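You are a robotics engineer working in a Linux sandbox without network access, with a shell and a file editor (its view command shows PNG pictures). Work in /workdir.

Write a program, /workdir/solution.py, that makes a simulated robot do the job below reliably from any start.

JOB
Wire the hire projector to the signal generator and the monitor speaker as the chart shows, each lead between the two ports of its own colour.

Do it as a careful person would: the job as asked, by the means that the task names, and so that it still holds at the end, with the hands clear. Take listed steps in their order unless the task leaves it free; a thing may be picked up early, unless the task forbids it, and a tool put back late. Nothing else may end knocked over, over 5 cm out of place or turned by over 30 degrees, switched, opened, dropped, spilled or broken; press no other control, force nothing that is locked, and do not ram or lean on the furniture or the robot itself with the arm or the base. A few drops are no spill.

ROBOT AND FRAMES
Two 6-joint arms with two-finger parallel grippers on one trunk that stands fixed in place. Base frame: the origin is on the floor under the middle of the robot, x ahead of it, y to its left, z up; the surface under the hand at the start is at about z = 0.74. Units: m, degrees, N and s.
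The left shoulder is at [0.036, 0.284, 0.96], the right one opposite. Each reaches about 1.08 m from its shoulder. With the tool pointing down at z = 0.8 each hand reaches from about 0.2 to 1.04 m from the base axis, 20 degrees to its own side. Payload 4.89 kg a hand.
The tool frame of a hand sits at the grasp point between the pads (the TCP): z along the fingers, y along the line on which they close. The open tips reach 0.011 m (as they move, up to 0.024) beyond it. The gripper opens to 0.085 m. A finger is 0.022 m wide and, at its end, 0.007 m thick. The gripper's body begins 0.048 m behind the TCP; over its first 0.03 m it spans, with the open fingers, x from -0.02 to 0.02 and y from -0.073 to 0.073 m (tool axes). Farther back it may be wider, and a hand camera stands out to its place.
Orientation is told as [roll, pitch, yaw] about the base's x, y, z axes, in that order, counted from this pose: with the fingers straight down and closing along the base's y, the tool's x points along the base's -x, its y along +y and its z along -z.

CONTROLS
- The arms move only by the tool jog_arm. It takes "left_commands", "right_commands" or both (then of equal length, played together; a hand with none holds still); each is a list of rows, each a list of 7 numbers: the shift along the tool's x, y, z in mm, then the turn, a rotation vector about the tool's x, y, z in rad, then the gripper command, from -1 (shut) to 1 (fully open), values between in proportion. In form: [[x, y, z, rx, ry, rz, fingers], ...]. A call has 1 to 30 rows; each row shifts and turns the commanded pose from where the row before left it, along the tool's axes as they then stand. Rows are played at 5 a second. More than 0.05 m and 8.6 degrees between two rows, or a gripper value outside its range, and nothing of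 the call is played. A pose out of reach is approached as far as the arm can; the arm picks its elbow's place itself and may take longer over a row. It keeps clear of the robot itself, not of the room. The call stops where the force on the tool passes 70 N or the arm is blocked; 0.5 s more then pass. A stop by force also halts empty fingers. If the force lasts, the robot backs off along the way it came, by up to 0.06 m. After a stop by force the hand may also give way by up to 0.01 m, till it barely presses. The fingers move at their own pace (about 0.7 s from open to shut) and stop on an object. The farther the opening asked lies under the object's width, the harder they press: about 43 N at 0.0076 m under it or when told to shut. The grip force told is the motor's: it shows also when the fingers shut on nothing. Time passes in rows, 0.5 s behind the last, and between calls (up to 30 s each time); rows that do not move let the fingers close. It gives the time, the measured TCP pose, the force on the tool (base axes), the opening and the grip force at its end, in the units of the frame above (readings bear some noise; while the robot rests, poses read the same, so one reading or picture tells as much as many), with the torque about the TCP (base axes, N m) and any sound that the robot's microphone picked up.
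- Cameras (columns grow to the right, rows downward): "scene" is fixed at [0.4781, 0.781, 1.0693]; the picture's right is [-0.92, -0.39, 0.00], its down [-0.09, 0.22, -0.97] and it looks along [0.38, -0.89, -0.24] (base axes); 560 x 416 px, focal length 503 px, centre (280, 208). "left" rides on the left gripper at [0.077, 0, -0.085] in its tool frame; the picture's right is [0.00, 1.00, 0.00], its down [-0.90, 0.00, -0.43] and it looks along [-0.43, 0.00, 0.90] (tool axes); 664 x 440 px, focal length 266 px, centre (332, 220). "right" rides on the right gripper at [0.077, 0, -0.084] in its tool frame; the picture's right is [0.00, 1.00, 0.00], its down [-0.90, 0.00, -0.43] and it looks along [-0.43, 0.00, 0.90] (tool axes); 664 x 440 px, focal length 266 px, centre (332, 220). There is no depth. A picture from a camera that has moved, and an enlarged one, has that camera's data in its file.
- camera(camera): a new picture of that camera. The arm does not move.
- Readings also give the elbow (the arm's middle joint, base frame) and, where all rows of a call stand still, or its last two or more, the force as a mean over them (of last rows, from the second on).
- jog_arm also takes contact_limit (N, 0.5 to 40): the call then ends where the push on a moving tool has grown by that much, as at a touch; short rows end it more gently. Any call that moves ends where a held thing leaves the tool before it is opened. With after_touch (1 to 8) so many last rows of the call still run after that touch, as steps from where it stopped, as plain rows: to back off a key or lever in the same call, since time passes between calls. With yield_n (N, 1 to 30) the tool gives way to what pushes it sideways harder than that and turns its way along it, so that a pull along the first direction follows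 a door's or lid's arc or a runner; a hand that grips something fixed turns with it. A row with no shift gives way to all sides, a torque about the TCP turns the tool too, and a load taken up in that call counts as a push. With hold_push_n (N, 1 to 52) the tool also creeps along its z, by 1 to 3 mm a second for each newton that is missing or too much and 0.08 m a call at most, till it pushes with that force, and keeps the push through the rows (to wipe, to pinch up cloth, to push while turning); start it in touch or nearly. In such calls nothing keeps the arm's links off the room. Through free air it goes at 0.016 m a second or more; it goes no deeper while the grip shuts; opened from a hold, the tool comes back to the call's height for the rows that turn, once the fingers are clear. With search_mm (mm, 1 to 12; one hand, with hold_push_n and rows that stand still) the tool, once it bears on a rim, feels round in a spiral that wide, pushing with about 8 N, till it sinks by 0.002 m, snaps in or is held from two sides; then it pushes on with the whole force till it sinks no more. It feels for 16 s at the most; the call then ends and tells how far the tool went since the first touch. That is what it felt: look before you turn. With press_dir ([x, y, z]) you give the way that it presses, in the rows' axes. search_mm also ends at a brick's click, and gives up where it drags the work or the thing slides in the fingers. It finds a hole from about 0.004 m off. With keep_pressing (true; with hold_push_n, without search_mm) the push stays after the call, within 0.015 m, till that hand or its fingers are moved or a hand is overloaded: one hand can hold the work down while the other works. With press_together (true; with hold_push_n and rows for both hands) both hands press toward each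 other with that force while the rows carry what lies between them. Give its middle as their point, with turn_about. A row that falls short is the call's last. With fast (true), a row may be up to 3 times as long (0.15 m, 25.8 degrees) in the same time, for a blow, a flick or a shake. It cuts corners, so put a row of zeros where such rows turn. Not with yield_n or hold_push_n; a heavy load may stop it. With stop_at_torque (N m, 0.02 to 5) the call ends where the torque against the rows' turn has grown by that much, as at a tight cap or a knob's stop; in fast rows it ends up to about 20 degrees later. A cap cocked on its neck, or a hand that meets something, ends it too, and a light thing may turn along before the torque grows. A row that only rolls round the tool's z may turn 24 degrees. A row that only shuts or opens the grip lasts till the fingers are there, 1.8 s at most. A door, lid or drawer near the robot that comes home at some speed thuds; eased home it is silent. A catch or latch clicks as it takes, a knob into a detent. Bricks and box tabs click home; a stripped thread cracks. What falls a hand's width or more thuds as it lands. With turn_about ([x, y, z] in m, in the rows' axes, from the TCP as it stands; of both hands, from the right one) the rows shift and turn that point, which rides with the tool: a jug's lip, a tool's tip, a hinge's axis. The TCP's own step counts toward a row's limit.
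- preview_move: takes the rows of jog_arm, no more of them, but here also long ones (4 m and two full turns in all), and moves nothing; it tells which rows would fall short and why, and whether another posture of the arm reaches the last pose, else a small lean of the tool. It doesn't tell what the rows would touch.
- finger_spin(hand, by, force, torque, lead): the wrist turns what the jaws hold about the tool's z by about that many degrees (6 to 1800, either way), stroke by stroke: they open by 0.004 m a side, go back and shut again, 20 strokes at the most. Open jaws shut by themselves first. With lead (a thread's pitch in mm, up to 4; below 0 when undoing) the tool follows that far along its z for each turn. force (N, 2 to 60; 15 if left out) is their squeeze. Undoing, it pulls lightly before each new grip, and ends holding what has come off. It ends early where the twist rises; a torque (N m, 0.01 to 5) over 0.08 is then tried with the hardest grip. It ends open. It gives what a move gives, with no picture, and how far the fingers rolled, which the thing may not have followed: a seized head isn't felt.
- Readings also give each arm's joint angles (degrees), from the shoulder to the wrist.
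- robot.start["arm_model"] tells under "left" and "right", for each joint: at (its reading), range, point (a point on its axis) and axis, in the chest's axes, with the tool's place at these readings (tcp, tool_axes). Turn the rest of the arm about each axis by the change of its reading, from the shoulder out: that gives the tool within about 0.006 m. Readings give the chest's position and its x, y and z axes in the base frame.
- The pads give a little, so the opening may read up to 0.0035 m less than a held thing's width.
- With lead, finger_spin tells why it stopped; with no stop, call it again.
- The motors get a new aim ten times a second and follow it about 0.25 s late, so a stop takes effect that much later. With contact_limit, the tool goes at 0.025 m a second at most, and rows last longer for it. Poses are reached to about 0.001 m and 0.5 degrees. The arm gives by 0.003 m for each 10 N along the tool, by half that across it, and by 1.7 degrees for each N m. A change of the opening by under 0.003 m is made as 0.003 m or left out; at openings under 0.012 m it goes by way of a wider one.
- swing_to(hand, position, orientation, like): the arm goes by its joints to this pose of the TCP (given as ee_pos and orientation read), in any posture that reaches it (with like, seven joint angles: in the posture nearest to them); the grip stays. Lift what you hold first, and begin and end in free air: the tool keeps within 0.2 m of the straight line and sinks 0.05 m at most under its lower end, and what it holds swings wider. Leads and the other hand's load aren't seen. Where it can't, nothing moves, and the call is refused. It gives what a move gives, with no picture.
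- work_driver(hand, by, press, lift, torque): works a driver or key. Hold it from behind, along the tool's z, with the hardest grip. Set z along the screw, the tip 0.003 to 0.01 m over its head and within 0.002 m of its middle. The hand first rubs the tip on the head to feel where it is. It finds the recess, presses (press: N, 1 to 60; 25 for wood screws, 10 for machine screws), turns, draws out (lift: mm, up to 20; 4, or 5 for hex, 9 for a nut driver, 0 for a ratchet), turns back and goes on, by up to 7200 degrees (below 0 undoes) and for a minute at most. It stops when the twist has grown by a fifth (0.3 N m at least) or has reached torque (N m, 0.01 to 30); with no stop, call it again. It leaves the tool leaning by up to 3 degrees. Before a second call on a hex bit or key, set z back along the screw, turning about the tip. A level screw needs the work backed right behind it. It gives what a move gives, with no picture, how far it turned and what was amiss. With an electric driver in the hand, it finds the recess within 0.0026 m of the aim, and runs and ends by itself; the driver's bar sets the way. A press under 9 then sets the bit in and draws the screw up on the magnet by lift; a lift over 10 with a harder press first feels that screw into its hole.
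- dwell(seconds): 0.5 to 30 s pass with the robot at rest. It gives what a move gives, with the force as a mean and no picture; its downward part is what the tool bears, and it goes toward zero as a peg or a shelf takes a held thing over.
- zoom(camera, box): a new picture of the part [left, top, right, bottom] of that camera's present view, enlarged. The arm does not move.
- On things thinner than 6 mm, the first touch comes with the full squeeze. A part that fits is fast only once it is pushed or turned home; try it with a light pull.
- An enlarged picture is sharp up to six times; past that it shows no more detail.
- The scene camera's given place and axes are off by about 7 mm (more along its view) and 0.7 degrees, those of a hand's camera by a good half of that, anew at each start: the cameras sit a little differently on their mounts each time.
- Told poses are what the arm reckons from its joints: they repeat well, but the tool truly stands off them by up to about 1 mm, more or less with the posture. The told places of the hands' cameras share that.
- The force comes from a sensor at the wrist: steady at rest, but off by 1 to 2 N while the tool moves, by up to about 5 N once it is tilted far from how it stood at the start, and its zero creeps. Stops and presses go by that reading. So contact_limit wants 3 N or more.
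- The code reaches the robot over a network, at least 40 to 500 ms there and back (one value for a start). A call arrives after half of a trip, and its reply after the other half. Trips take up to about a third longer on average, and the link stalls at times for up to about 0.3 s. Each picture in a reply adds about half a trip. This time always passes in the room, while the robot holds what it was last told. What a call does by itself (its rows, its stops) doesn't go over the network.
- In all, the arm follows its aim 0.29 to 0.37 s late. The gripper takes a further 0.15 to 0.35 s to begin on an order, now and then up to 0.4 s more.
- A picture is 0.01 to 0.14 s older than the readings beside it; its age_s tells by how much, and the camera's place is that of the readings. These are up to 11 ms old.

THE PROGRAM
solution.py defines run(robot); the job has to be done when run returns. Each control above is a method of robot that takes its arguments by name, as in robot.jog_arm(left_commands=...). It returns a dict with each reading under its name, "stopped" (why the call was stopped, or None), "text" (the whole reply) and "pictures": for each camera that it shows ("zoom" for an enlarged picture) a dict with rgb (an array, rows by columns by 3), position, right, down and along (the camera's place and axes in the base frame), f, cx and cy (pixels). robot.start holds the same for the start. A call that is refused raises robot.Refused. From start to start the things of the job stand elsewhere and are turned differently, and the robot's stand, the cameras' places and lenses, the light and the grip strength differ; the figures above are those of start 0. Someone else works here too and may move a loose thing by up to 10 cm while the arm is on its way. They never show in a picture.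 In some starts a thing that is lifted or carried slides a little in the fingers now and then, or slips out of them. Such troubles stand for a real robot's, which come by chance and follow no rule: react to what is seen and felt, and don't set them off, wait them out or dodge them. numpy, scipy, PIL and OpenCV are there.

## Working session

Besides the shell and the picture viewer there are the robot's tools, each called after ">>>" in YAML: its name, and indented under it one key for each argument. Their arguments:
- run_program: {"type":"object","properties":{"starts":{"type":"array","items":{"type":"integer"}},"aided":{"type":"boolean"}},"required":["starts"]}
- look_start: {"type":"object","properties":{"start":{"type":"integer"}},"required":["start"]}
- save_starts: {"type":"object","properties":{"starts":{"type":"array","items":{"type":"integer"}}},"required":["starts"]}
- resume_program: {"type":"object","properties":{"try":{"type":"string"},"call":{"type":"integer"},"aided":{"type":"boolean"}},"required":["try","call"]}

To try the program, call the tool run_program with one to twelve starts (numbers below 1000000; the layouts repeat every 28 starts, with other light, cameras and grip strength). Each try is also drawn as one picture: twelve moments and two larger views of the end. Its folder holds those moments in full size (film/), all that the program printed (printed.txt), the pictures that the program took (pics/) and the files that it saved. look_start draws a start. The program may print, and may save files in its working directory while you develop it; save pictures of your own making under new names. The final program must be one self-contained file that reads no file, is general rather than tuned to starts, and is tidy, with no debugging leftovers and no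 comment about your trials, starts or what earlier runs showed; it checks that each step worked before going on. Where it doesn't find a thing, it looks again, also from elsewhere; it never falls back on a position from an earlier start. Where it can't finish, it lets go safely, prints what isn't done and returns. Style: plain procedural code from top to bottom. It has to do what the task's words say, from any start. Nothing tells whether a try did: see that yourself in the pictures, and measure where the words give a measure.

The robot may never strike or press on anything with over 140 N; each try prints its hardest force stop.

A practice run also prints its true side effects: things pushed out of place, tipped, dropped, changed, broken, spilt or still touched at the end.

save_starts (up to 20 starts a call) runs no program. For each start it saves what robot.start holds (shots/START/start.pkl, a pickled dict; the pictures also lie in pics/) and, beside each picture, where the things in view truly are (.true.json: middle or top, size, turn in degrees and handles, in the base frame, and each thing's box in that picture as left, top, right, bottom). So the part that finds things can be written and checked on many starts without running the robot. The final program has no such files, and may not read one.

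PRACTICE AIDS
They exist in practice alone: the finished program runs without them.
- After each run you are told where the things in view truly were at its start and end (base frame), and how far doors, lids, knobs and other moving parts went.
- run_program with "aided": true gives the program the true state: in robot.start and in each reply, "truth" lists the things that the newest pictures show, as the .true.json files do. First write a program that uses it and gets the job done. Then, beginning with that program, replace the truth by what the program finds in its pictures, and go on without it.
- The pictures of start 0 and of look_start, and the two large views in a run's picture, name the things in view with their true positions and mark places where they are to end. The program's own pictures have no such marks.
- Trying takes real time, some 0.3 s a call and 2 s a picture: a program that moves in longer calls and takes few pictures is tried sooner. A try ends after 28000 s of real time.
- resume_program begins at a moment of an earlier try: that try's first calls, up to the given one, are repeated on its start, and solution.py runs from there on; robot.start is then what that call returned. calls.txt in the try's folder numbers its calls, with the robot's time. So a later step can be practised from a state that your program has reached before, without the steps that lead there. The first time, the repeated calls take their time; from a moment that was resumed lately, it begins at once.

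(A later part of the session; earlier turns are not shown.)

```bash
cd /workdir; cat src/10_head.py src/dbg.py src/20_motion.py src/30_camera.py src/dbg_end.py
```

```text
"""Wire the projector to the signal generator and the speaker, each lead between the ports of its colour.

The hand cameras find the ports and are calibrated on them. Then each plug is found on the table,
gripped from above, carried to its port, pushed home and checked.
"""
import re
from itertools import product

import cv2
import numpy as np
from scipy.ndimage import map_coordinates
from scipy.optimize import least_squares, minimize
from scipy.spatial.transform import Rotation

# The equipment, in m. Ports are listed by their distance from the panel's first port, to the right.
PANELS = {
    'generator': {'green': 0.0, 'blue': 0.032, 'red': 0.064, 'black': 0.104, 'white': 0.147},
    'projector': {'green': 0.0, 'blue': 0.032, 'red': 0.064, 'black': 0.104, 'yellow': 0.144,
                  'white': 0.180, 'orange': 0.218},
    'speaker': {'orange': 0.0},
}
# Each case: its left and right end along the panel, its depth and its height.
CASES = {'generator': (-0.028, 0.178, 0.16, 0.08), 'projector': (-0.029, 0.247, 0.16, 0.095),
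         'speaker': (-0.07, 0.07, 0.16, 0.2)}
LEADS = {'black': ('generator', 'projector'), 'blue': ('generator', 'projector'),
         'green': ('generator', 'projector'), 'red': ('generator', 'projector'),
         'white': ('generator', 'projector'), 'orange': ('projector', 'speaker')}
HUES = {'green': (85, 175), 'blue': (200, 260), 'red': (-25, 11), 'orange': (11, 36), 'yellow': (36, 65)}
# How the leads' log(red / green) and log(blue / green) differ from those of the table top.
TINTS = {'green': (-0.92, -0.4), 'blue': (-0.52, 0.77), 'red': (1.04, 0.09), 'orange': (0.62, -0.55)}
PORT_HEIGHT = 0.042
PLUG_RADIUS = 0.006
PLUG_HALF_LENGTH = 0.015
PLUG_WIDTH = dict.fromkeys(LEADS, 0.012) | {'black': 0.021}
PIN_LENGTH = dict.fromkeys(LEADS, 0.012) | {'black': 0.009}

# The robot.
TABLE_Z = 0.74
SIDE = {'left': 1, 'right': -1}
NEAR_DEVICES = {'left': ('generator', 'projector'), 'right': ('projector', 'speaker')}
ARM_LENGTH, WRIST_OFFSET, WRIST_LINK, WRIST_TO_TCP = 0.817, 0.134, 0.1, 0.242
OPEN = 0.085
GIVE = 0.0003  # m for each N on the tool
# The gripper and its camera as boxes in the tool's frame: the range in x, the half width in y, the range in z.
GRIPPER = [(-0.011, 0.011, 0.022, 0.0, 0.022), (-0.016, 0.016, 0.04, -0.02, 0.0), (-0.018, 0.018, 0.058, -0.04, -0.02),
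           (-0.02, 0.02, 0.073, -0.08, -0.04), (-0.056, 0.1, 0.03, -0.12, -0.074), (-0.042, 0.042, 0.042, -0.2, -0.08)]

# The handling.
# The tilt of the fingers for each device; at the tall speaker the gripper has to lean farther back.
TILT = {'generator': np.radians(15), 'projector': np.radians(15), 'speaker': np.radians(24)}
GRIP_PUSH, SHOULDER_PUSH = 25, 46
PIN_DROP = 0.02
CABLE_WIDTH = 0.004
EASY_SPAN = 0.27
CELL = 0.001
UP = np.array([0.0, 0.0, 1.0])

state = {}


class Trouble(Exception):
    """A step did not work; the message says what was seen or felt."""


np.set_printoptions(precision=4, suppress=True, linewidth=200, legacy='1.25')
LOG = []
PICS = [0]


def debug(*words):
    text = ' '.join('%.4g' % w if isinstance(w, float) else str(w) for w in words)
    LOG.append('[%.0f p%d] %s' % (state['reply']['time_s'], PICS[0], text))
    open('log.txt', 'a').write(LOG[-1] + '\n')


def say(tag, hand):
    r = state['reply']
    extra = [l[:110] for l in r['text'].split('\n') if not l.startswith(('left', 'right', 'chest', 'time_s'))]
    debug(tag, r[hand + '_ee_pos'], r[hand + '_orientation'], 'F', r[hand + '_force'], 'gap', r[hand + '_finger_gap'], extra or '')


# ---------------------------------------------------------------- moving

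def unit(v):
    return v / np.linalg.norm(v)


def heading(yaw):
    return np.array([np.cos(yaw), np.sin(yaw), 0.0])


def tool_axes(yaw, tilt, roll=0.0):
    """Tool axes with the fingers tilted from straight down toward the heading yaw (rad)."""
    return Rotation.from_euler('xyz', [roll, -tilt, yaw]).as_matrix() @ np.diag([-1.0, 1.0, -1.0])


def pose(hand):
    roll, pitch, yaw = np.radians(state['reply'][hand + '_orientation'])
    return np.array(state['reply'][hand + '_ee_pos']), tool_axes(yaw, -pitch, roll)


def reading(hand, name):
    return np.array(state['reply'][hand + '_' + name])


def play(robot, hand, rows, **options):
    """Play rows of shifts and turns with the hand's present opening; tell why they stopped, if they did."""
    fingers = float(np.clip(2 * state[hand]['opening'] / OPEN - 1, -1, 1))
    rows = [[float(v) for v in row] + [fingers] for row in rows]
    for first in range(0, len(rows), 30):
        state['reply'] = robot.jog_arm(**{hand + '_commands': rows[first:first + 30]}, **options)
        for heard in re.findall(r'heard:(.*)', state['reply']['text']):
            state['sounds'].update(re.findall(r'\w+', heard))
        if state['reply']['stopped']:
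            return state['reply']['stopped']
    return None


def travel(robot, hand, path, step=0.045, **options):
    """Go in straight lines through a list of (position, axes)."""
    position, axes = pose(hand)
    rows = []
    for goal, goal_axes in path:
        turn = Rotation.from_matrix(axes.T @ goal_axes).as_rotvec()
        count = int(max(np.linalg.norm(goal - position) / step, np.linalg.norm(turn) / 0.14)) + 1
        for k in range(count):
            now = axes @ Rotation.from_rotvec(turn * k / count).as_matrix()
            rows.append(np.r_[now.T @ (goal - position) * 1000, turn] / count)
        position, axes = goal, goal_axes
    return play(robot, hand, rows, **options)


def move(robot, hand, position, axes=None, **options):
    return travel(robot, hand, [(position, pose(hand)[1] if axes is None else axes)], **options)


def nudge(robot, hand, *shifts):
    """Shift the hand's aim by small steps from where it lies now, whatever load the arm bears."""
    return play(robot, hand, [np.r_[shift @ pose(hand)[1] * 1000, 0, 0, 0] for shift in shifts])


def set_opening(robot, hand, opening):
    state[hand]['opening'] = opening
    play(robot, hand, [np.zeros(6)])


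def spare_reach(hand, position, axes):
    """How much farther the arm could stretch with its tool at this pose."""
    shoulder = np.add(state['reply']['chest position'], state['arm_model'][hand]['point'][0])
    wrist = position - axes[:, 2] * WRIST_TO_TCP - shoulder
    pan = np.arctan2(wrist[1], wrist[0]) + SIDE[hand] * np.arcsin(min(WRIST_OFFSET / np.hypot(*wrist[:2]), 1))
    joint = wrist - WRIST_LINK * unit(np.cross(axes[:, 2], np.cross(UP, heading(pan))))
    return ARM_LENGTH - np.hypot(joint @ heading(pan), joint[2])


def nearer_hand(spot):
    return 'left' if spot[1] > 0 else 'right'


def park(robot, hand):
    """Lift the hand and take it to its own side."""
    position, axes = pose(hand)
    rest = np.array([0.55, SIDE[hand] * 0.5, TABLE_Z + 0.3])
    if np.linalg.norm(position - rest) > 0.01:
        above = np.array([min(position[0], 0.78), position[1], max(position[2], TABLE_Z + 0.2)])
        travel(robot, hand, [(above, axes), (rest, tool_axes(0, 0))])




def come_over(robot, hand, position, axes):
    """Park the other hand, then bring this one up and over to a pose."""
    park(robot, 'left' if hand == 'right' else 'right')
    now, now_axes = pose(hand)
    travel(robot, hand, [(np.r_[now[:2], max(now[2], TABLE_Z + 0.15)], now_axes), (position, axes)])
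# ---------------------------------------------------------------- cameras

def corrected(raw, error):
    """A picture with the camera's mounting error (shift and turn, in its own axes) taken out."""
    axes = np.array([raw['right'], raw['down'], raw['along']])
    return {'rgb': raw['rgb'], 'f': raw['f'], 'centre': np.array([raw['cx'], raw['cy']]), 'raw': raw,
            'position': raw['position'] + axes.T @ error[:3],
            'axes': Rotation.from_rotvec(error[3:]).as_matrix() @ axes}


def project(view, points):
    local = (points - view['position']) @ view['axes'].T
    return view['centre'] + view['f'] * local[..., :2] / np.maximum(local[..., 2:], 0.01)


def on_plane(view, pixels, point, normal):
    """Where the lines of sight through these pixels meet a plane."""
    rays = ((pixels - view['centre']) / view['f']) @ view['axes'][:2] + view['axes'][2]
    return view['position'] + rays * ((point - view['position']) @ normal / (rays @ normal))[..., None]


def in_picture(view, points, margin=0):
    pixels = project(view, points)
    return np.all((pixels > margin) & (pixels < np.array(view['rgb'].shape[1::-1]) - margin), axis=-1)


def sample(view, image, points):
    """The values of an image of this view at a two-dimensional array of points."""
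    pixels = (project(view, points) - 0.5).astype(np.float32)
    return cv2.remap(image, pixels[..., 0], pixels[..., 1], cv2.INTER_LINEAR, borderMode=cv2.BORDER_REPLICATE)


def camera_at(hand, position, axes):
    """The hand's camera as it would stand with the tool at this pose."""
    lens = state[hand]['lens']
    right, down, along = lens['axes'] @ axes.T
    raw = dict(lens['raw'], position=position + axes @ lens['position'], right=right, down=down, along=along)
    return corrected(raw, state[hand]['error'])


def facing(hand, target, axes, distance):
    """The tool position from which the camera has the target in the middle of its picture."""
    view = camera_at(hand, np.zeros(3), axes)
    return target - view['axes'][2] * distance - view['position']


def look(robot, hand, target=None, times=1):
    """Take a picture with the hand's camera, enlarged around a point if one is given."""
    if target is None:
        return corrected(robot.camera(camera=hand)['pictures'][hand], state[hand]['error'])
    view = camera_at(hand, *pose(hand))
    half = view['centre'] / times
    middle = np.clip(project(view, target), half, 2 * view['centre'] - half)
    box = [int(round(v)) for v in np.r_[middle - half, middle + half]]
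    return corrected(robot.zoom(camera=hand, box=box)['pictures']['zoom'], state[hand]['error'])


def blur(image, sigma):
    return cv2.GaussianBlur(image.astype(np.float32), (0, 0), sigma)


def ramp(value, low, high):
    return np.clip((value - low) / (high - low), 0, 1)


def hue_offset(hue, colour):
    """How many degrees a hue lies outside the colour's range; below zero inside it."""
    low, high = HUES[colour]
    return np.abs((hue - (low + high) / 2 + 180) % 360 - 180) - (high - low) / 2




class Watched:
    def __init__(self, robot):
        self.robot, self.start, self.Refused = robot, robot.start, robot.Refused
    def __getattr__(self, name):
        def call(**kw):
            reply = getattr(self.robot, name)(**kw)
            if name in ('zoom', 'camera'):
                PICS[0] += 1
            if reply.get('stopped') and 'as was asked' not in reply['stopped'] and 'it sank' not in reply['stopped']:
                debug('STOP', reply['stopped'][:140])
            if 'heard' in reply['text'] and (name != 'jog_arm' or 'snap' not in reply['text']):
                debug('HEARD', name, re.findall('heard.*', reply['text']))
            if reply['time_s'] > 1900:
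                raise SystemExit('too long')
            return reply
        return call


_run = run
def run(robot):
    _run(Watched(robot))
```

```bash
cd /workdir; cat src/40_ports.py src/50_plugs.py
```

```text
# ---------------------------------------------------------------- finding the ports

def panel_point(panel, distance, height):
    x, y, yaw = panel
    return np.array([x + distance * np.sin(yaw), y - distance * np.cos(yaw), height])


def port(device, colour):
    """A port's middle and the direction into it."""
    panel = state['panels'][device]
    return panel_point(panel, PANELS[device][colour], state['port_z']), heading(panel[2])


def coloured_discs(view):
    """Upright coloured discs of a port's size at a port's height, as (colour, middle)."""
    hue, saturation, value = cv2.split(cv2.cvtColor(blur(view['rgb'], 0.6) / 255, cv2.COLOR_RGB2HSV))
    found = []
    for colour in HUES:
        for least in (0.3, 0.45, 0.6, 0.72):
            mask = (hue_offset(hue, colour) < 0) & (saturation > least) & (value > 0.06)
            for outline in cv2.findContours(mask.astype(np.uint8), cv2.RETR_EXTERNAL, cv2.CHAIN_APPROX_NONE)[0]:
                pixels = outline[:, 0] + 0.5
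                if len(pixels) < 12:
                    continue
                middle = on_plane(view, pixels.mean(0), UP * (TABLE_Z + PORT_HEIGHT), UP)
                if not 0.1 < middle[0] - view['position'][0] < 0.6:
                    continue
                rim = on_plane(view, pixels, middle, heading(0))
                radii = np.linalg.norm(rim - rim.mean(0), axis=1)
                known = any(c == colour and np.linalg.norm(m - middle) < 0.01 for c, m in found)
                if 0.0068 < radii.mean() < 0.0115 and radii.std() < 0.0014 and not known:
                    found.append((colour, middle))
    return found


def rough_panels(view):
    """Sort the discs into panels: for each device seen, the middles of its ports by colour."""
    discs = coloured_discs(view)
    panels = {}
    for device in ('projector', 'generator', 'speaker'):
        ports, best = PANELS[device], {}
        for colour, middle in discs:
            if colour not in ports:
                continue
            row = {}
            for other, place in discs:
                gap = ports.get(other, 9) - ports[colour]
                if (abs(place[1] - middle[1] + gap) < 0.005 + 0.08 * abs(gap)
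                        and abs(place[0] - middle[0]) < 0.006 + 0.2 * abs(gap)):
                    row[other] = place
            if device == 'speaker':
                end = panels.get('projector', {}).get('yellow')
                fits = end is not None and middle[1] < end[1] - 0.14 and abs(middle[0] - end[0]) < 0.11
            else:
                fits = len(row) >= 3 and ('yellow' in row) == (device == 'projector')
                fits = fits and (device == 'projector' or 'projector' in panels)
            if fits and len(row) > len(best):
                best = row
        if best:
            panels[device] = best
            discs = [(c, m) for c, m in discs if m is not best.get(c)]
    return panels


def find_hole(view, middle, inward, colour, reach):
    """Match a port's opening near where it is expected; give its middle, or None if it doesn't show."""
    if not in_picture(view, middle, 15):
        return None
    cell, across = 0.0002, np.cross(UP, inward)
    half = np.array([50, 25] if colour == 'black' else [24, 24])
    spread = int(reach / cell)
    wide, high = np.meshgrid(*[np.arange(-n, n + 1) * cell for n in half])
    if colour == 'black':
        pattern = np.exp(-(np.maximum(np.abs(wide) - 0.0081, np.abs(high) - 0.0033) / 0.0005) ** 2)
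    else:
        pattern = ramp(np.hypot(wide, high), 0.0019, 0.0025)
    wide, high = np.meshgrid(*[np.arange(-n, n + 1) * cell for n in half + spread])
    rgb = view['rgb'].astype(np.float32)
    patch = np.log(sample(view, rgb, middle + wide[..., None] * across + high[..., None] * UP).max(2) + 10)
    match = cv2.matchTemplate(blur(patch, 1.5) - blur(patch, 8), blur(pattern, 1.5) - blur(pattern, 8),
                              cv2.TM_CCOEFF_NORMED)
    i, j = np.array(np.unravel_index(match[1:-1, 1:-1].argmax(), match[1:-1, 1:-1].shape)) + 1
    if match[i, j] < (0.5 if colour == 'black' else 0.7):
        return None
    shift = [k - spread + np.clip((a - c) / min(2 * (a - 2 * b + c), -1e-9), -1, 1)
             for k, (a, b, c) in ((j, match[i, j - 1:j + 2]), (i, match[i - 1:i + 2, j]))]
    hole = middle + cell * (shift[0] * across + shift[1] * UP)
    if colour in HUES:
        ring = hole + 0.0045 * np.array([[UP, -UP, across, -across]])
        hue = cv2.cvtColor(sample(view, rgb, ring) / 255, cv2.COLOR_RGB2HSV)[0, :, 0]
        if np.median(hue_offset(hue, colour)) > 15:
            return None
    return hole


def sight_ports(hand, view, reach):
    """All ports that show in a picture, as (picture, device, colour, pixel, weight)."""
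    sightings = []
    for device in NEAR_DEVICES[hand]:
        for colour in PANELS[device]:
            hole = find_hole(view, *port(device, colour), colour, reach)
            if hole is not None:
                sightings.append((view['raw'], device, colour, project(view, hole), 1.0))
    return sightings


def adjust(hand, sightings):
    """Fit the camera's mounting error and the panels' places to all sightings; give the median misfit."""
    devices = NEAR_DEVICES[hand]
    start = np.r_[state[hand]['error'], state['port_z'], np.ravel([state['panels'][device] for device in devices])]
    pictures = {id(raw): raw for raw, *_ in sightings}

    def misfits(x):
        views = {key: corrected(raw, x[:6]) for key, raw in pictures.items()}
        panels = dict(zip(devices, x[7:].reshape(-1, 3)))
        parts = [x[:6] / [0.05, 0.05, 0.08, 0.08, 0.08, 0.08], x[9::3] / 0.5, (x[6:] - start[6:])]
        for raw, device, colour, pixel, weight in sightings:
            view, point = views[id(raw)], panel_point(panels[device], PANELS[device][colour], x[6])
            scale = 1000 * (point - view['position']) @ view['axes'][2] / view['f']
            parts.append((project(view, point) - pixel) * scale * weight)
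        return np.concatenate(parts)

    fit = least_squares(misfits, start, x_scale=0.01, loss='soft_l1', f_scale=0.2)
    state[hand]['error'], state['port_z'] = fit.x[:6], fit.x[6]
    state['panels'].update(zip(devices, fit.x[7:].reshape(-1, 3)))
    return np.median(np.abs(fit.fun[-2 * len(sightings):])) / 1000


def locate_panels(robot, hand):
    """Look along the row of devices until this hand's two are seen; give the rough sightings."""
    wanted = NEAR_DEVICES[hand]
    for x, y, z in ((0.7, 0.13, 0.18), (0.68, 0.25, 0.2), (0.68, 0.02, 0.2), (0.62, 0.13, 0.24), (0.74, 0.18, 0.15)):
        move(robot, hand, np.array([x, SIDE[hand] * y, TABLE_Z + z]), tool_axes(0, 0.56))
        view = look(robot, hand)
        panels = rough_panels(view)
        if all(device in panels for device in wanted):
            break
    else:
        raise Trouble('the %s hand does not see the ports of the %s and the %s' % (hand, *wanted))
    sightings = []
    for device in wanted:
        ports = panels[device]
        first = np.mean([middle[:2] + [0, PANELS[device][c]] for c, middle in ports.items()], axis=0)
        state['panels'][device] = np.r_[first, 0.0]
        sightings += [(view['raw'], device, c, project(view, middle), 0.2) for c, middle in ports.items()]
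    return sightings


def survey(robot, hand):
    """Measure the ports from several sides, which also calibrates the hand's camera."""
    sightings = locate_panels(robot, hand)
    adjust(hand, sightings)
    near = ('projector', 'blue') if hand == 'left' else ('projector', 'black')
    far = ('generator', 'red') if hand == 'left' else ('speaker', 'orange')
    plan = [(near, 0, 35, 0.2), (near, 35, 20, 0.2), (near, 0, 0, 0.22), (near, -35, 20, 0.2),
            (far, -25, 25, 0.22), (far, 25, 25, 0.22), (far, 0, 20, 0.19)]
    for number, (target, yaw, tilt, distance) in enumerate(plan):
        axes = tool_axes(*np.radians([yaw, tilt]))
        middle = port(*target)[0]
        move(robot, hand, facing(hand, middle, axes, distance), axes)
        sightings += sight_ports(hand, look(robot, hand, middle, 2), 0.012 if number < 2 or number == 4 else 0.007)
        misfit = adjust(hand, sightings)
    if misfit > 0.0005 or len(sightings) < 25:
        raise Trouble('the pictures of the %s hand do not agree on the ports' % hand)
    debug('survey', hand, len(sightings), misfit * 1000, state[hand]['error'] * 1000, state['port_z'], state['panels'])


def follow_panel(robot, device):
    """Find a device again by the coloured rings of its ports, in case it has been pushed."""
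    rings = {colour: distance for colour, distance in PANELS[device].items() if colour in HUES}
    panel, centre = state['panels'][device], np.mean(list(rings.values()))
    middle = panel_point(panel, centre, state['port_z'])
    hand, axes = nearer_hand(middle), tool_axes(0, np.radians(20))
    come_over(robot, hand, facing(hand, middle, axes, 0.3), axes)
    view = look(robot, hand, middle, 2)
    hue, saturation, _ = cv2.split(cv2.cvtColor(blur(view['rgb'], 0.6) / 255, cv2.COLOR_RGB2HSV))
    masks = {colour: blur((hue_offset(hue, colour) < 0) * ramp(saturation, 0.35, 0.55), 1.5) for colour in rings}
    angles = np.radians(np.r_[np.arange(0, 360, 45), np.arange(0, 181, 45)])
    radii, weights = np.repeat([0.0065, 0.0115], [8, 5]), np.repeat([1 / 8, -1 / 5], [8, 5])

    def match(shifts, turn):
        right = np.cross(heading(panel[2] + turn), UP)
        outline = radii[:, None] * (np.outer(np.cos(angles), right) + np.outer(np.sin(angles), UP))
        return np.mean([sample(view, masks[colour], middle + shifts[:, None] + (distance - centre) * right + outline)
                        @ weights for colour, distance in rings.items()], axis=0) - 0.3 * abs(turn)

    shift, turn = np.zeros(3), 0.0
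    for step, count, turn_step in ((0.003, 36, 0.06), (0.0007, 8, 0.012)):
        steps = step * np.arange(-count, count + 1)
        shifts = shift + np.array(list(product(steps, steps, [0])))
        turns = turn + turn_step * np.arange(-6, 7)
        scores = np.array([match(shifts, trial) for trial in turns])
        i, j = np.unravel_index(scores.argmax(), scores.shape)
        shift, turn = shifts[j], turns[i]
    debug('follow', device, float(scores.max()), shift * 1000, float(np.degrees(turn)))
    if scores.max() > 0.45:
        state['panels'][device] = np.r_[panel_point([*(middle + shift)[:2], panel[2] + turn], -centre, 0)[:2], panel[2] + turn]


def prepare(robot):
    state.update(reply=robot.start, arm_model=robot.start['arm_model'], panels={}, port_z=TABLE_Z + PORT_HEIGHT,
                 seated=set(), unsure=set(), loose={}, sounds=set(), moves=dict.fromkeys(LEADS, 0),
                 misses=dict.fromkeys(LEADS, 0))
    for hand in SIDE:
        raw, (position, axes) = robot.start['pictures'][hand], pose(hand)
        lens = {'raw': raw, 'position': axes.T @ (raw['position'] - position),
                'axes': np.array([raw['right'], raw['down'], raw['along']]) @ axes}
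        state[hand] = {'lens': lens, 'error': np.zeros(6), 'opening': OPEN, 'aim': np.zeros(3)}


# ---------------------------------------------------------------- finding the plugs

def solids():
    """The cases and the seated plugs as boxes: origin, axes (inward, right, up), low corner, high corner."""
    boxes = []
    for device, panel in state['panels'].items():
        left, right, depth, height = CASES[device]
        origin, inward = panel_point(panel, 0, TABLE_Z), heading(panel[2])
        axes = np.array([inward, np.cross(inward, UP), UP])
        boxes.append((origin, axes, (-0.003, left - 0.003, 0), (depth, right + 0.003, height + 0.003)))
        for colour in PANELS[device]:
            if (device, colour) in state['seated']:
                half = PLUG_WIDTH[colour] / 2 + 0.002
                boxes.append((port(device, colour)[0], axes, (-0.042, -half, -0.008), (0, half, 0.008)))
    return boxes


def table_map(hand, view):
    """The picture redrawn on the table top, with a layer for each lead that tells where it shows."""
    level = UP * (TABLE_Z + PLUG_RADIUS)
    size = np.array(view['rgb'].shape[1::-1])
    outline = on_plane(view, size * np.array([[0, 0], [1, 0], [1, 1], [0, 1]]), level, UP)[:, :2]
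    origin = np.maximum(outline.min(0), view['position'][:2] - [0.2, 0.4])
    end = np.minimum(outline.max(0), view['position'][:2] + [0.33, 0.4])
    x, y = np.meshgrid(*[np.arange(a, b, CELL) for a, b in zip(origin, end)], indexing='ij')
    points = np.stack([x, y, np.full(x.shape, level[2])], axis=-1)
    hidden = np.zeros(view['rgb'].shape[:2], np.uint8)
    boxes = [base + np.array(list(product(*zip(low, high)))) @ axes for base, axes, low, high in solids()]
    for corners in boxes + finger_corners(hand):
        cv2.fillConvexPoly(hidden, cv2.convexHull(project(view, corners).astype(np.int32)), 1)
    framed = in_picture(view, points, 1)
    seen = framed & (sample(view, hidden, points) == 0)

    light = np.log(sample(view, blur(view['rgb'], 0.4 * CELL * view['f'] / 0.28), points) + 8)
    tone = np.stack([light.mean(2), light[..., 0] - light[..., 1], light[..., 2] - light[..., 1]], axis=-1)
    usual = np.median(tone[seen], axis=0)
    bare = (seen & (np.linalg.norm((tone - usual) / [0.6, 0.08, 0.08], axis=-1) < 1))[..., None]
    tone -= (blur(tone * bare, 18) + 0.01 * usual) / (blur(bare, 18)[..., None] + 0.01)
    brightness, tint = tone[..., 0], tone[..., 1:]
    strength = np.linalg.norm(tint, axis=-1) + 1e-6
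    layers = {}
    for colour, full in TINTS.items():
        share = tint @ full / np.dot(full, full)
        layers[colour] = ramp(share, 0.3, 0.6) * ramp(tint @ unit(np.array(full)) / strength, 0.85, 0.93)
    grey = (1 - ramp(strength, 0.3, 0.4)) * ramp(tint[..., 1] - 0.5 * tint[..., 0] + 0.03 * np.minimum(brightness, 0), 0.05, 0.12)
    layers['white'] = grey * ramp(brightness, -0.4, -0.2)
    layers['black'] = grey - layers['white']
    floor = cv2.morphologyEx(np.uint8((blur(grey, 2) > 0.1) | ~framed), cv2.MORPH_OPEN, np.ones((45, 45)))
    seen &= floor == 0
    layers = {colour: (layer * seen).astype(np.float32) for colour, layer in layers.items()}
    return {'view': view, 'origin': origin, 'framed': framed.astype(np.float32), 'seen': seen.astype(np.float32),
            'layers': layers, 'any': np.minimum(sum(layers.values()), 1)}


def finger_corners(hand):
    """A box around the fingers, which hide what lies behind them."""
    position, axes = pose(hand)
    half = float(reading(hand, 'finger_gap')) / 2
    boxes = []
    for side in (-1, 1):
        tip = [(x, side * (half + y), 0.023 - 0.25 * half) for x in (-0.013, 0.013) for y in (-0.001, 0.009)]
        root = [(x, side * y, -0.05) for x in (-0.02, 0.02) for y in (0, 0.075)]
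        boxes.append(position + np.array(tip + root) @ axes.T)
    return boxes


def patch(table, layer, place, along, across, outside=0.0):
    """A layer's values on a grid laid out from a place (x, y, yaw), ahead of it and to its left."""
    a, b = np.meshgrid(along, across, indexing='ij')
    x = place[0] + a * np.cos(place[2]) - b * np.sin(place[2]) - table['origin'][0]
    y = place[1] + a * np.sin(place[2]) + b * np.cos(place[2]) - table['origin'][1]
    return map_coordinates(layer, [x / CELL, y / CELL], order=1, cval=outside)


def seen_from(place, point):
    """How far a point lies ahead of a place and to its left."""
    dx, dy = point[:2] - place[:2]
    return np.array([dx * np.cos(place[2]) + dy * np.sin(place[2]), dy * np.cos(place[2]) - dx * np.sin(place[2])])


def ahead(place, distance):
    return place + distance * heading(place[2])


def span(low, high):
    return np.arange(low, high + 0.0005, 0.001)


def plug_fit(table, colour, place):
    """How well a plug's outline fits at a place, up to 1: body, pin and cable, and none of its colour around."""
    half, front = PLUG_WIDTH[colour] / 2, PLUG_HALF_LENGTH
    along, across = span(-0.0345, 0.0345), span(-half - 0.0045, half + 0.0045)
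    own, anything = [patch(table, layer, place, along, across) for layer in (table['layers'][colour], table['any'])]
    a, b = np.meshgrid(along, np.abs(across), indexing='ij')
    body = (np.abs(a) < front) & (b < half)
    sides = (np.abs(a) < front) & (b > half)
    shoulders = (np.abs(np.abs(a) - front - 0.003) < 0.003) & (b < half) & (b > np.where(a < 0, 0.004, half - 0.003))
    tail, beyond = (b < 0.002) & (a < -front), (b < 0.002) & (a > front + PIN_LENGTH[colour] + 0.001)
    filled = 0.55 * own + 0.45 * anything
    return (filled[body].mean() - 0.7 * own[sides].mean() - 0.5 * own[shoulders].mean()
            + 0.3 * (filled[tail].mean() - own[beyond].mean() - 1))


def find_plugs(table, colour):
    """The loose plugs of one colour, the best first, each as its fit and its place (x, y, yaw of the body)."""
    thick = blur(table['layers'][colour], 0.35 * PLUG_WIDTH[colour] / CELL)
    found = []
    for _ in range(6):
        i, j = np.unravel_index(thick.argmax(), thick.shape)
        if thick[i, j] < 0.45:
            break
        cv2.circle(thick, (int(j), int(i)), 14, 0, -1)
        middle = table['origin'] + CELL * np.array([i, j])
        trials = [ahead(np.r_[middle, yaw], shift)
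                  for yaw in np.radians(np.arange(-180, 180, 15)) for shift in (-0.007, 0, 0.007)]
        place = max(trials, key=lambda trial: plug_fit(table, colour, trial))
        simplex = place + np.vstack([np.zeros(3), np.diag([0.002, 0.002, 0.12])])
        fit = minimize(lambda trial: -plug_fit(table, colour, trial), place, method='Nelder-Mead',
                       options={'initial_simplex': simplex, 'xatol': 0.001, 'fatol': 0.001})
        if all(patch(table, table[layer], fit.x, span(-0.035, front), span(-0.01, 0.01)).mean() > 0.93
               for layer, front in (('framed', 0.027), ('seen', 0.008))):
            found.append((-fit.fun, fit.x))
    plugs = []
    for score, place in sorted(found, key=lambda pair: -pair[0]):
        apart = [np.abs(seen_from(other, place)) > [0.035, 0.8 * PLUG_WIDTH[colour]] for _, other in plugs]
        if score > 0.45 and all(np.any(gaps) for gaps in apart):
            plugs.append((score, place))
    return plugs


def look_down(robot, hand, spot):
    """Map the table around a spot from above."""
    axes = tool_axes(0, 0)
    position = np.array([np.clip(spot[0] + 0.02, 0.6, 0.9), spot[1], TABLE_Z + 0.24])
    while spare_reach(hand, position, axes) < 0.01:
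        position += [-0.008, 0.005 * SIDE[hand], 0]
    come_over(robot, hand, position, axes)
    return table_map(hand, look(robot, hand, np.array([spot[0] - 0.03, spot[1], TABLE_Z]), 2))
```

```bash
cd /workdir; cat src/60_holds.py src/70_handle.py
```

```text
# ---------------------------------------------------------------- choosing where to grip and where to lay down

def open_ends(colour):
    return [device for device in LEADS[colour] if (device, colour) not in state['seated']]


def depth_under(colour, point):
    """How far a point lies inside the bow in which a lead hangs once both its ends are in."""
    first, second = [port(device, colour)[0] for device in LEADS[colour]]
    middle = (first + second) / 2
    aside = abs(point[1] - middle[1])
    return min(first[1] - middle[1] + 0.02 - aside, point[0] - middle[0] + 0.17 - 0.8 * max(aside - 0.06, 0))


def is_enclosed(point):
    return any(depth_under(colour, point) > 0 for colour in LEADS if not open_ends(colour))


def grip_back(tilt):
    """How far the TCP stands behind a plug's middle when the tilted pads hold the rear part of its body."""
    return 0.014 + 0.022 * np.sin(tilt) - 0.011 * np.cos(tilt) - 0.004 * np.tan(tilt)


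def grip_pose(place, tilt):
    """The tool's pose with its fingertips on the table at a place."""
    height = 0.022 * np.cos(tilt) + 0.011 * abs(np.sin(tilt)) + 0.0014
    return np.array([place[0], place[1], TABLE_Z + height]), tool_axes(place[2], tilt)


def has_room(hand, position, axes):
    """Whether the arm reaches a pose and its gripper stays clear of the cases and the seated plugs."""
    points = [point for x0, x1, half, z0, z1 in GRIPPER
              for point in product(np.linspace(x0, x1, 5), np.linspace(-half, half, 9), np.linspace(z0, z1, 4))]
    points = position + np.array(points) @ axes.T
    for origin, box_axes, low, high in solids():
        local = (points - origin) @ box_axes.T
        if np.any(np.all((local > low) & (local < high), axis=1)):
            return False
    return spare_reach(hand, position, axes) > 0.008


def clutter(table, place, along, inner, outer):
    """The area in mm2 that is not bare table in two strips, one on each side of a place."""
    across = np.r_[-span(inner, outer), span(inner, outer)]
    return patch(table, table['any'] + 1 - table['seen'], place, span(*along), across, 1.0).sum()


def is_crossed(table, colour, place, along, half):
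    others = sum(table['layers'][other] for other in TINTS if other != colour)
    return patch(table, others, place, span(*along), span(-half, half)).sum() > 12


def lies_free(table, colour, plug):
    """Whether the fingers can come down beside a plug and take nothing else with it."""
    half = PLUG_WIDTH[colour] / 2
    beside = clutter(table, plug, (-0.02, 0.012), half + 0.003, half + 0.013)
    in_front = clutter(table, plug, (0.016, 0.024), half + 0.001, half + 0.005)
    debug('   free?', colour, plug, float(beside), float(in_front))
    return beside + in_front < 15 and not is_crossed(table, colour, plug, (-0.018, 0.024), half + 0.002)


def trace_cable(table, colour, plug):
    """Places on the cable behind a plug, 5 mm apart from 30 mm on, each heading toward the plug."""
    filled = 0.6 * table['layers'][colour] + 0.4 * table['any']
    places = [ahead(plug, -0.02)]
    for _ in range(36):
        turns = np.linspace(-0.45, 0.45, 19)
        fits = [patch(table, filled, places[-1] + [0, 0, turn], span(-0.012, -0.002), span(-0.001, 0.001)).mean()
                - 0.1 * abs(turn) for turn in turns]
        if max(fits) < 0.3:
            break
        places.append(ahead(places[-1] + [0, 0, turns[np.argmax(fits)]], -0.005))
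    return [np.r_[middle[:2], np.arctan2(*(front - back)[1::-1])]
            for front, middle, back in zip(places, places[2:], places[4:])]


def find_hold(table, colour, plug, hands, tilt):
    """The best way to take a plug: by its body if that lies free, or else by its cable, as near as can be."""
    cable = trace_cable(table, colour, plug)
    options = [(place, CABLE_WIDTH, 0.03 + 0.005 * number) for number, place in enumerate(cable)
               if number > 1 and not is_enclosed(place) and clutter(table, place, (-0.013, 0.013), 0.005, 0.015) < 15
               and not is_crossed(table, colour, place, (-0.013, 0.013), 0.005)]
    if lies_free(table, colour, plug):
        covered = any(patch(table, table['layers'][colour], place, span(-0.003, 0.003), span(-0.002, 0.002)).max(1).min()
                      < 0.3 for place in cable if is_enclosed(place))
        options.insert(len(options) if covered else 0, (ahead(plug, -grip_back(tilt)), PLUG_WIDTH[colour], grip_back(tilt)))
    holds = []
    for place, width, behind in options:
        yaw = (place[2] + np.pi) % (2 * np.pi) - np.pi
        backward = abs(yaw) > np.radians(105)
        place = np.r_[place[:2], yaw - np.pi * np.sign(yaw) * backward]
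        holds += [{'hand': hand, 'colour': colour, 'plug': plug, 'place': place, 'tilt': lean, 'width': width,
                   'behind': behind, 'backward': backward}
                  for lean, hand in product((0, tilt) if width == CABLE_WIDTH else (tilt,), hands)
                  if has_room(hand, *grip_pose(place, lean))][:1]
    return holds[3 * max(state['misses'][colour] - 1, 0) % len(holds)] if holds else None


def free_spot(table, hold, wish, partner):
    """A place for a plug near the wished one: on bare table, in its cable's reach and under no other lead's bow."""
    colour, hand = hold['colour'], hold['hand']
    taken = table['any'] - 0.7 * table['layers'][colour] + 1 - table['seen']
    bows = [other for number, other in enumerate(LEADS) if number < list(LEADS).index(colour) or not open_ends(other)]
    front = state['panels']['projector'][0]
    spots = []
    for x, y in product(np.arange(front - 0.225, front - 0.07, 0.01), wish[1] + np.arange(-0.12, 0.121, 0.01)):
        spot, along = np.array([x, y, 0.0]), span(-0.035, 0.035)[::2]
        cost = patch(table, taken, spot, along, span(-0.03, 0.03)[::2], 1.0).sum() / 8
        cost += patch(table, taken, spot, along, span(*sorted([0, wish[1] - y]))[::2], 1.0).sum() / 16
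        cost += 100 * np.linalg.norm(spot[:2] - wish[:2])
        cost += 1000 * max([0] + [depth_under(other, ahead(spot, 0.035)) for other in bows])
        cost += 500 * max(np.linalg.norm(ahead(spot, -0.025)[:2] - partner[:2]) - EASY_SPAN + 0.02, 0)
        if len(open_ends(colour)) == 2:
            cost += 500 * max(0.05 - (y - partner[1]) * np.sign(wish[1] - partner[1]), 0)
        spots.append((cost, spot))
    for cost, spot in sorted(spots, key=lambda pair: pair[0]):
        if has_room(hand, *grip_pose(ahead(spot, 0.03 - hold['behind']), hold['tilt'])):
            debug('   spot', spot, 'wish', wish, float(cost))
            return spot
    raise Trouble('there is no room to lay the %s plug' % colour)


# ---------------------------------------------------------------- handling a lead

def check_held(hold):
    gap = reading(hold['hand'], 'finger_gap')
    if not hold['width'] - 0.0032 < gap < hold['width'] + 0.0032:
        raise Trouble('the fingers stand %.1f mm apart on the %s lead' % (1000 * gap, hold['colour']))


def take(robot, hold):
    """Grip a lead at the chosen place, with the fingertips just above the table."""
    hand, colour = hold['hand'], hold['colour']
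    position, axes = grip_pose(hold['place'], hold['tilt'])
    state[hand]['opening'] = hold['width'] + 0.011
    travel(robot, hand, [(position - 0.1 * axes[:, 2] + 0.08 * UP, axes), (position + 0.07 * UP, axes)])
    if hold['width'] > CABLE_WIDTH:
        table = table_map(hand, look(robot, hand, np.r_[hold['plug'][:2], TABLE_Z], 2))
        offsets = [seen_from(hold['plug'], plug) for _, plug in find_plugs(table, colour)]
        offset = min(offsets, key=np.linalg.norm, default=np.ones(2))
        debug('   hover', offset * 1000)
        if np.linalg.norm(offset) > 0.008:
            raise Trouble('the %s plug is no longer where it was seen' % colour)
        position += offset[0] * heading(hold['plug'][2]) + offset[1] * heading(hold['plug'][2] + np.pi / 2)
    move(robot, hand, position + 0.014 * UP, axes)
    move(robot, hand, position - 0.004 * UP, axes, step=0.002, contact_limit=3)
    debug('   touch', (pose(hand)[0] - position) * 1000)
    if pose(hand)[0][2] > position[2] + 0.0028:
        raise Trouble('the fingers came down on something beside the %s lead' % colour)
    move(robot, hand, pose(hand)[0] + 0.0008 * UP)
    set_opening(robot, hand, 0)
    hold['height'] = pose(hand)[0][2]
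    debug('   shut', float(reading(hand, 'finger_gap')) * 1000, float(reading(hand, 'gripper_force')), float(hold['height'] * 1000))
    check_held(hold)


def carry(robot, hold, path, **options):
    stopped = travel(robot, hold['hand'], path, step=0.025, **options)
    if stopped:
        raise Trouble('carrying the %s lead ended early: %s' % (hold['colour'], stopped))
    check_held(hold)


def let_go(robot, hand):
    """Open the fingers a little and draw them away along their length."""
    set_opening(robot, hand, min(float(reading(hand, 'finger_gap')) + 0.008, OPEN))
    position, axes = pose(hand)
    move(robot, hand, position - 0.06 * axes[:, 2])


def lay_down(robot, hold, spot):
    """Draw a held lead out from under others, carry it to a spot and lay it there with its plug ahead."""
    hand = hold['hand']
    position, axes = pose(hand)
    sign = -1 if hold['backward'] else 1
    if hold['width'] == CABLE_WIDTH:
        position = position - sign * 0.05 * heading(hold['place'][2]) + 0.003 * UP
        carry(robot, hold, [(position, axes)], contact_limit=5)
    yaw = -np.sign(hold['place'][2]) * np.radians(100) if hold['backward'] else 0.0
    goal, goal_axes = grip_pose(ahead(np.r_[spot[:2], yaw], -sign * hold['behind']), hold['tilt'])
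    goal[2] = hold['height'] + 0.001
    lead_in = sign * heading(yaw) * (0.03 if hold['width'] == CABLE_WIDTH else 0)
    lift = UP * (0.07 if is_enclosed(position) else 0.035)
    carry(robot, hold, [(position + lift, axes), (goal + lead_in + lift, goal_axes), (goal + 0.008 * UP, goal_axes)])
    move(robot, hand, goal, step=0.002, contact_limit=3)
    let_go(robot, hand)


def give_up(robot, hand):
    """Lay down whatever the hand still holds, clear of the panels, and lift the hand."""
    position, axes = pose(hand)
    if state[hand]['opening'] == 0 and reading(hand, 'finger_gap') > 0.001 and position[2] > TABLE_Z + 0.035:
        front = state['panels']['projector'][0]
        back = np.array([min(position[0], front - 0.06), position[1], position[2]])
        clear = np.array([front - 0.21, position[1], TABLE_Z + 0.095])
        travel(robot, hand, [(back, axes), (np.r_[back[:2], clear[2]], axes), (clear, axes)], step=0.02, contact_limit=8)
        move(robot, hand, np.r_[pose(hand)[0][:2], TABLE_Z + 0.027], step=0.004, contact_limit=3)
    if position[2] < TABLE_Z + 0.11:
        let_go(robot, hand)


# ---------------------------------------------------------------- plugging in

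def seat_pose(device, colour, grip_height=TABLE_Z + 0.0265):
    """The tool's pose with the held plug home in its port."""
    middle, inward = port(device, colour)
    position = middle - inward * (PLUG_HALF_LENGTH + grip_back(TILT[device]))
    position[2] = grip_height + PORT_HEIGHT - PLUG_RADIUS + 0.0004
    return position, tool_axes(state['panels'][device][2], TILT[device])


def bring_to_port(robot, hold, device):
    """Carry a held plug before its port, sight the port between the fingers and line up with it."""
    hand, colour = hold['hand'], hold['colour']
    home, axes = seat_pose(device, colour, hold['height'])
    middle, inward = port(device, colour)
    position, now_axes = pose(hand)
    lane = home[2] + 0.028
    before = home - 0.04 * inward
    back = np.r_[min(position[0], before[0]), position[1], lane]
    carry(robot, hold, [(position + 0.02 * UP, now_axes), (back, now_axes), (np.r_[before[:2], lane], axes), (before, axes)])
    view = look(robot, hand, middle, 3)
    hole = find_hole(view, middle, inward, colour, 0.01)
    if hole is None:
        raise Trouble('the %s port of the %s does not show where it was' % (colour, device))
    shift = on_plane(view, project(view, hole), middle, UP) - middle
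    debug('   hole', shift * 1000, 'aim', state[hand]['aim'] * 1000)
    state['panels'][device][:2] += shift[:2]
    home += shift + state[hand]['aim']
    for _ in range(2):
        move(robot, hand, home - (PIN_LENGTH[colour] + 0.006) * inward, axes)
    return home


def is_caught(robot, hand, inward):
    """Whether the held plug's pin sits in a hole, so that it can't go sideways."""
    position = pose(hand)[0]
    caught = move(robot, hand, position + 0.005 * np.cross(UP, inward), step=0.001, contact_limit=4)
    debug('   probe', bool(caught), (pose(hand)[0] - position) * 1000)
    move(robot, hand, position)
    return bool(caught)


def feel_for_hole(robot, hold, inward, idle, width):
    """Feel round on the panel with the pin; then take the load off and stand the tool as it was."""
    hand = hold['hand']
    position, axes = pose(hand)
    tip = (inward * (hold['behind'] + PLUG_HALF_LENGTH + PIN_LENGTH[hold['colour']]) - PIN_DROP * UP) @ axes
    play(robot, hand, [np.zeros(6)] * 2, hold_push_n=8, search_mm=width, press_dir=list(map(float, inward @ axes)))
    debug('   search', (pose(hand)[0] + pose(hand)[1] @ tip - position - axes @ tip) * 1000, reading(hand, 'force') - idle, reading(hand, 'orientation'), state['sounds'])
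    nudge(robot, hand, GIVE * (reading(hand, 'force') - idle))
    position, now_axes = pose(hand)
    move(robot, hand, position + (now_axes - axes) @ tip, axes)


def push_home(robot, hand, inward, idle, limit):
    """Push in short steps, giving way to the sides and rocking a plug that sticks, until it has snapped home."""
    across = np.cross(UP, inward)
    rocking = [0.0015 * step for side in (across, UP) for step in (side, 0 * side, -2 * side, 0 * side, side)]
    trace = []
    origin = pose(hand)[0]
    for _ in range(18):
        load = reading(hand, 'force') - idle
        push, snapped = -load @ inward, 'snap' in state['sounds']
        trace.append('%.1f:%.0f,%.0f,%.0f%s' % ((pose(hand)[0] - origin) @ inward * 1000, push, load[1], load[2], '*' * snapped))
        if push > limit:
            break
        step = 0.002 * inward + 0.7 * GIVE * (load + push * inward)
        if nudge(robot, hand, step, *(rocking if push > GRIP_PUSH + 3 and not snapped else [])) or snapped:
            break
    debug('   push', ' '.join(trace), reading(hand, 'force') - idle)
    nudge(robot, hand, 0.9 * GIVE * (reading(hand, 'force') - idle))
    return 'snap' in state['sounds']


def push_from_behind(robot, hold, inward, idle):
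    """Push a plug that sits in its port by its shoulders, which takes more force than the grip can give."""
    hand = hold['hand']
    position, axes = pose(hand)
    for drop in (0.002, 0.0):
        set_opening(robot, hand, hold['width'] + 0.008)
        move(robot, hand, position - drop * UP - 0.04 * inward, axes)
        set_opening(robot, hand, 0.006 + 0.18 * hold['width'])
        met = move(robot, hand, position - drop * UP - 0.015 * inward, axes, step=0.002, contact_limit=5)
        debug('   behind', (pose(hand)[0] - position) * 1000, float(reading(hand, 'finger_gap')) * 1000)
        if not met or push_home(robot, hand, inward, idle, SHOULDER_PUSH):
            break
    nudge(robot, hand, -0.004 * inward)


def plug_in(robot, hold, device):
    """Bring a held plug to its port, get its pin into the hole and push it until it snaps home."""
    hand, colour = hold['hand'], hold['colour']
    home = bring_to_port(robot, hold, device)
    inward, idle = port(device, colour)[1], reading(hand, 'force')
    state['sounds'].discard('snap')
    move(robot, hand, home + 0.005 * inward, step=0.002, contact_limit=4)
    debug('   met', (pose(hand)[0] - home) * 1000, reading(hand, 'force') - idle)
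    for width in (0, 5, 9, 9):
        if width:
            feel_for_hole(robot, hold, inward, idle, width)
            check_held(hold)
        if is_caught(robot, hand, inward):
            if push_home(robot, hand, inward, idle, GRIP_PUSH):
                break
            nudge(robot, hand, -0.002 * inward)
            if is_caught(robot, hand, inward):
                break
    else:
        raise Trouble('the %s plug does not find the hole in the %s' % (colour, device))
    offset = pose(hand)[0] - home
    depth = offset @ inward
    debug('   home', colour, device, hand, state['sounds'], offset * 1000, reading(hand, 'orientation'))
    state[hand]['aim'] += 0.5 * np.clip(offset - depth * inward, -0.0015, 0.0015)
    state['panels'][device][:2] += 0.8 * np.clip(depth, 0, 0.013) * inward[:2]
    if 'snap' not in state['sounds']:
        push_from_behind(robot, hold, inward, idle)
    state['seated'].add((device, colour))
    state['unsure'].discard((device, colour))
    let_go(robot, hand)
    if 'snap' not in state['sounds']:
        state['unsure'].add((device, colour))
        raise Trouble('the %s plug was not heard to snap into the %s' % (colour, device))
```

```bash
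cd /workdir; cat src/80_main.py
```

```text
# ---------------------------------------------------------------- the job

def update_plugs(table, colour):
    """Bring the list of a lead's loose plugs up to date with a map."""
    found = find_plugs(table, colour)
    unseen = [(score, plug) for score, plug in state['loose'][colour]
              if patch(table, table['seen'], plug, span(-0.04, 0.03), span(-0.015, 0.015)).min() < 0.5
              and all(np.linalg.norm(seen_from(other, plug)) > 0.03 for _, other in found)]
    state['loose'][colour] = sorted(found + unseen, key=lambda pair: -pair[0])


def scan(robot):
    """Look over the table, and then farther around, until all loose plugs have been seen."""
    corner = port('generator', 'green')[0][:2]
    state['loose'] = {colour: [] for colour in LEADS}
    usual = [(-0.08, -0.72), (-0.08, -0.48), (-0.08, -0.24), (-0.08, 0.0)]
    wider = [(-0.17, 0.12), (-0.17, -0.12), (-0.17, -0.36), (-0.17, -0.6), (-0.17, -0.84), (-0.05, -0.9), (0.06, -0.78),
             (-0.05, -0.6), (-0.05, -0.36), (-0.05, -0.12), (-0.05, 0.18), (0.06, 0.16)]
    for number, offset in enumerate(usual + wider):
        least = 0.6 if number < len(usual) else 0.5
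        if all(sum(score > least for score, _ in state['loose'][colour]) >= len(open_ends(colour)) for colour in LEADS):
            break
        spot = corner + offset
        table = look_down(robot, nearer_hand(spot), spot)
        for colour in filter(open_ends, LEADS):
            update_plugs(table, colour)
    debug('scan', number, {c: [np.r_[s, p].round(3).tolist() for s, p in v] for c, v in state['loose'].items()})


def inspect(robot):
    """Find each device again, look down on it and keep as seated only the plugs that stand in their ports."""
    for device, ports in PANELS.items():
        follow_panel(robot, device)
        colours = [colour for colour in ports if (device, colour) in state['seated']]
        if not colours:
            continue
        spot = np.mean([port(device, colour)[0] for colour in ports], axis=0) - [0.04, 0, 0]
        state['seated'] -= {(device, colour) for colour in colours}
        table = look_down(robot, nearer_hand(spot), spot)
        for colour in colours:
            middle, inward = port(device, colour)
            body = on_plane(table['view'], project(table['view'], middle - 0.02 * inward), UP * (TABLE_Z + PLUG_RADIUS), UP)
            place = np.r_[body[:2], state['panels'][device][2]]
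            shows = patch(table, table['layers'][colour], place, span(-0.005, 0.005), span(-0.004, 0.004)).mean()
            debug('inspect', device, colour, float(shows), (patch(table, table['layers'][colour], place, span(-0.03, 0.03)[::2], span(-0.006, 0.006)).mean(1) * 9.9).astype(int))
            if shows > 0.4:
                state['seated'].add((device, colour))
    state['sounds'].clear()


def loose_plugs(colour):
    return [plug for _, plug in state['loose'][colour][:len(open_ends(colour))]]


def lies_under(colour, plug):
    return max(depth_under(colour, ahead(plug, distance)) for distance in (-0.015, 0.025)) > 0


def plan(colour, making_way_for):
    """The next move for a lead: which plug, with which hands, and into its port or else to a spot on the table."""
    ends, plugs = open_ends(colour), loose_plugs(colour)
    if len(plugs) < len(ends):
        return None
    if len(ends) == 2:
        forward = heading(0) + heading(plugs[0][2]) + heading(plugs[1][2])
        plugs.sort(key=lambda plug: -plug[:2] @ np.cross(UP, forward)[:2])
        partners = [ahead(plug, -0.025) for plug in plugs[::-1]]
    else:
        middle, inward = port(next(device for device in LEADS[colour] if device not in ends), colour)
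        partners = [middle - 0.04 * inward]
    steps = []
    for plug, device, partner in zip(plugs, ends, partners):
        middle, inward = port(device, colour)
        side = 1 if device == LEADS[colour][0] else -1
        hands = [hand for hand in sorted(SIDE, key=lambda h: -SIDE[h] * (plug[1] + middle[1]))
                 if spare_reach(hand, *seat_pose(device, colour)) > 0.015
                 and spare_reach(hand, *grip_pose(plug, TILT[device])) > 0.012]
        if len(ends) == 2:
            uncrossed = side * (middle[1] - partner[1]) > (0.03 if partner[0] > middle[0] - 0.2 else -0.015)
            direct = hands and uncrossed and np.linalg.norm((middle - 0.04 * inward - partner)[:2]) < EASY_SPAN
        else:
            direct = hands and not making_way_for
        wish = np.array([middle[0] - 0.205, partner[1] + side * np.clip(side * (middle[1] - partner[1]), 0.06, 0.21)])
        if making_way_for:
            wish[1] = plug[1] + np.clip(wish[1] - plug[1], -0.02, 0.02) * (len(ends) == 2)
        outward = side * (middle[1] - plug[1])
        if not making_way_for or lies_under(making_way_for, plug):
            steps.append({'plug': plug, 'device': device, 'direct': direct, 'wish': wish, 'partner': partner,
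                          'hands': hands if direct else sorted(SIDE, key=lambda h: -SIDE[h] * (plug[1] + wish[1])),
                          'rank': (not direct, outward if direct else -outward)})
    return min(steps, key=lambda step: step['rank'], default=None)


def advance(robot, colour, making_way_for=None):
    """Make one move with a lead, on its own way or out of another's; tell whether there was one to make."""
    step = plan(colour, making_way_for)
    for _ in range(3):
        if step is None:
            return False
        looked = step['plug'][:2]
        table = look_down(robot, step['hands'][0], looked)
        for other in filter(open_ends, LEADS):
            update_plugs(table, other)
        step = plan(colour, making_way_for)
        if step and np.linalg.norm(looked - step['plug'][:2]) < 0.04:
            break
    hold = step and find_hold(table, colour, step['plug'], step['hands'], TILT[step['device']])
    debug('step', colour, making_way_for, step and (step['plug'], step['device'], bool(step['direct'])), hold and (hold['hand'], hold['width'], hold['behind'], hold['backward']))
    if hold is None:
        return False
    hand = hold['hand']
    state['moves'][colour] += 1
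    state['misses'][colour] += 1
    park(robot, 'left' if hand == 'right' else 'right')
    state['loose'][colour] = [pair for pair in state['loose'][colour] if pair[1] is not step['plug']]
    if step['direct'] and hold['width'] > CABLE_WIDTH and not hold['backward']:
        take(robot, hold)
        plug_in(robot, hold, step['device'])
    else:
        wish = np.array([step['wish'][0], step['plug'][1]]) if step['direct'] else step['wish']
        spot = free_spot(look_down(robot, hand, wish + [0.04, 0]), hold, wish, step['partner'])
        take(robot, hold)
        lay_down(robot, hold, spot)
        state['loose'][colour].insert(0, (0.6, spot))
        table = look_down(robot, hand, spot[:2] + [0.04, 0])
        for other in filter(open_ends, LEADS):
            update_plugs(table, other)
    state['misses'][colour] = 0
    if 'pop' in state['sounds']:
        raise Trouble('a plug was heard to pop out')
    return True


def waiting():
    return [colour for colour in LEADS if open_ends(colour) and state['moves'][colour] < 12]


def make_move(robot):
    """Move on with the first lead that allows it, after getting other plugs out from under its bow."""
    for colour in waiting():
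        later = waiting()[waiting().index(colour) + 1:]
        if any(advance(robot, other, colour) for other in later) or advance(robot, colour):
            return True
    return False


def wire_up(robot):
    """Work through the leads; look over everything again whenever that ends, well or not."""
    idle_rounds = 0
    while waiting() and idle_rounds < 2:
        moves = sum(state['moves'].values())
        scan(robot)
        try:
            while make_move(robot):
                pass
        except Trouble as trouble:
            debug('TROUBLE', trouble)
            print('Looking again, because', trouble)
            for hand in SIDE:
                give_up(robot, hand)
        inspect(robot)
        idle_rounds = 0 if sum(state['moves'].values()) > moves else idle_rounds + 1


def run(robot):
    prepare(robot)
    try:
        for hand, other in (('left', 'right'), ('right', 'left')):
            park(robot, other)
            survey(robot, hand)
        wire_up(robot)
    except (Trouble, robot.Refused) as trouble:
        print('Stopping, because', trouble)
        for hand in SIDE:
            give_up(robot, hand)
    for hand in SIDE:
        park(robot, hand)
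    missing = ['%s lead to the %s' % (colour, device) for colour in LEADS for device in LEADS[colour]
               if (device, colour) not in state['seated'] - state['unsure']]
    print('Not done: ' + ', '.join(missing) if missing else 'All six leads are plugged in at both ends.')
```

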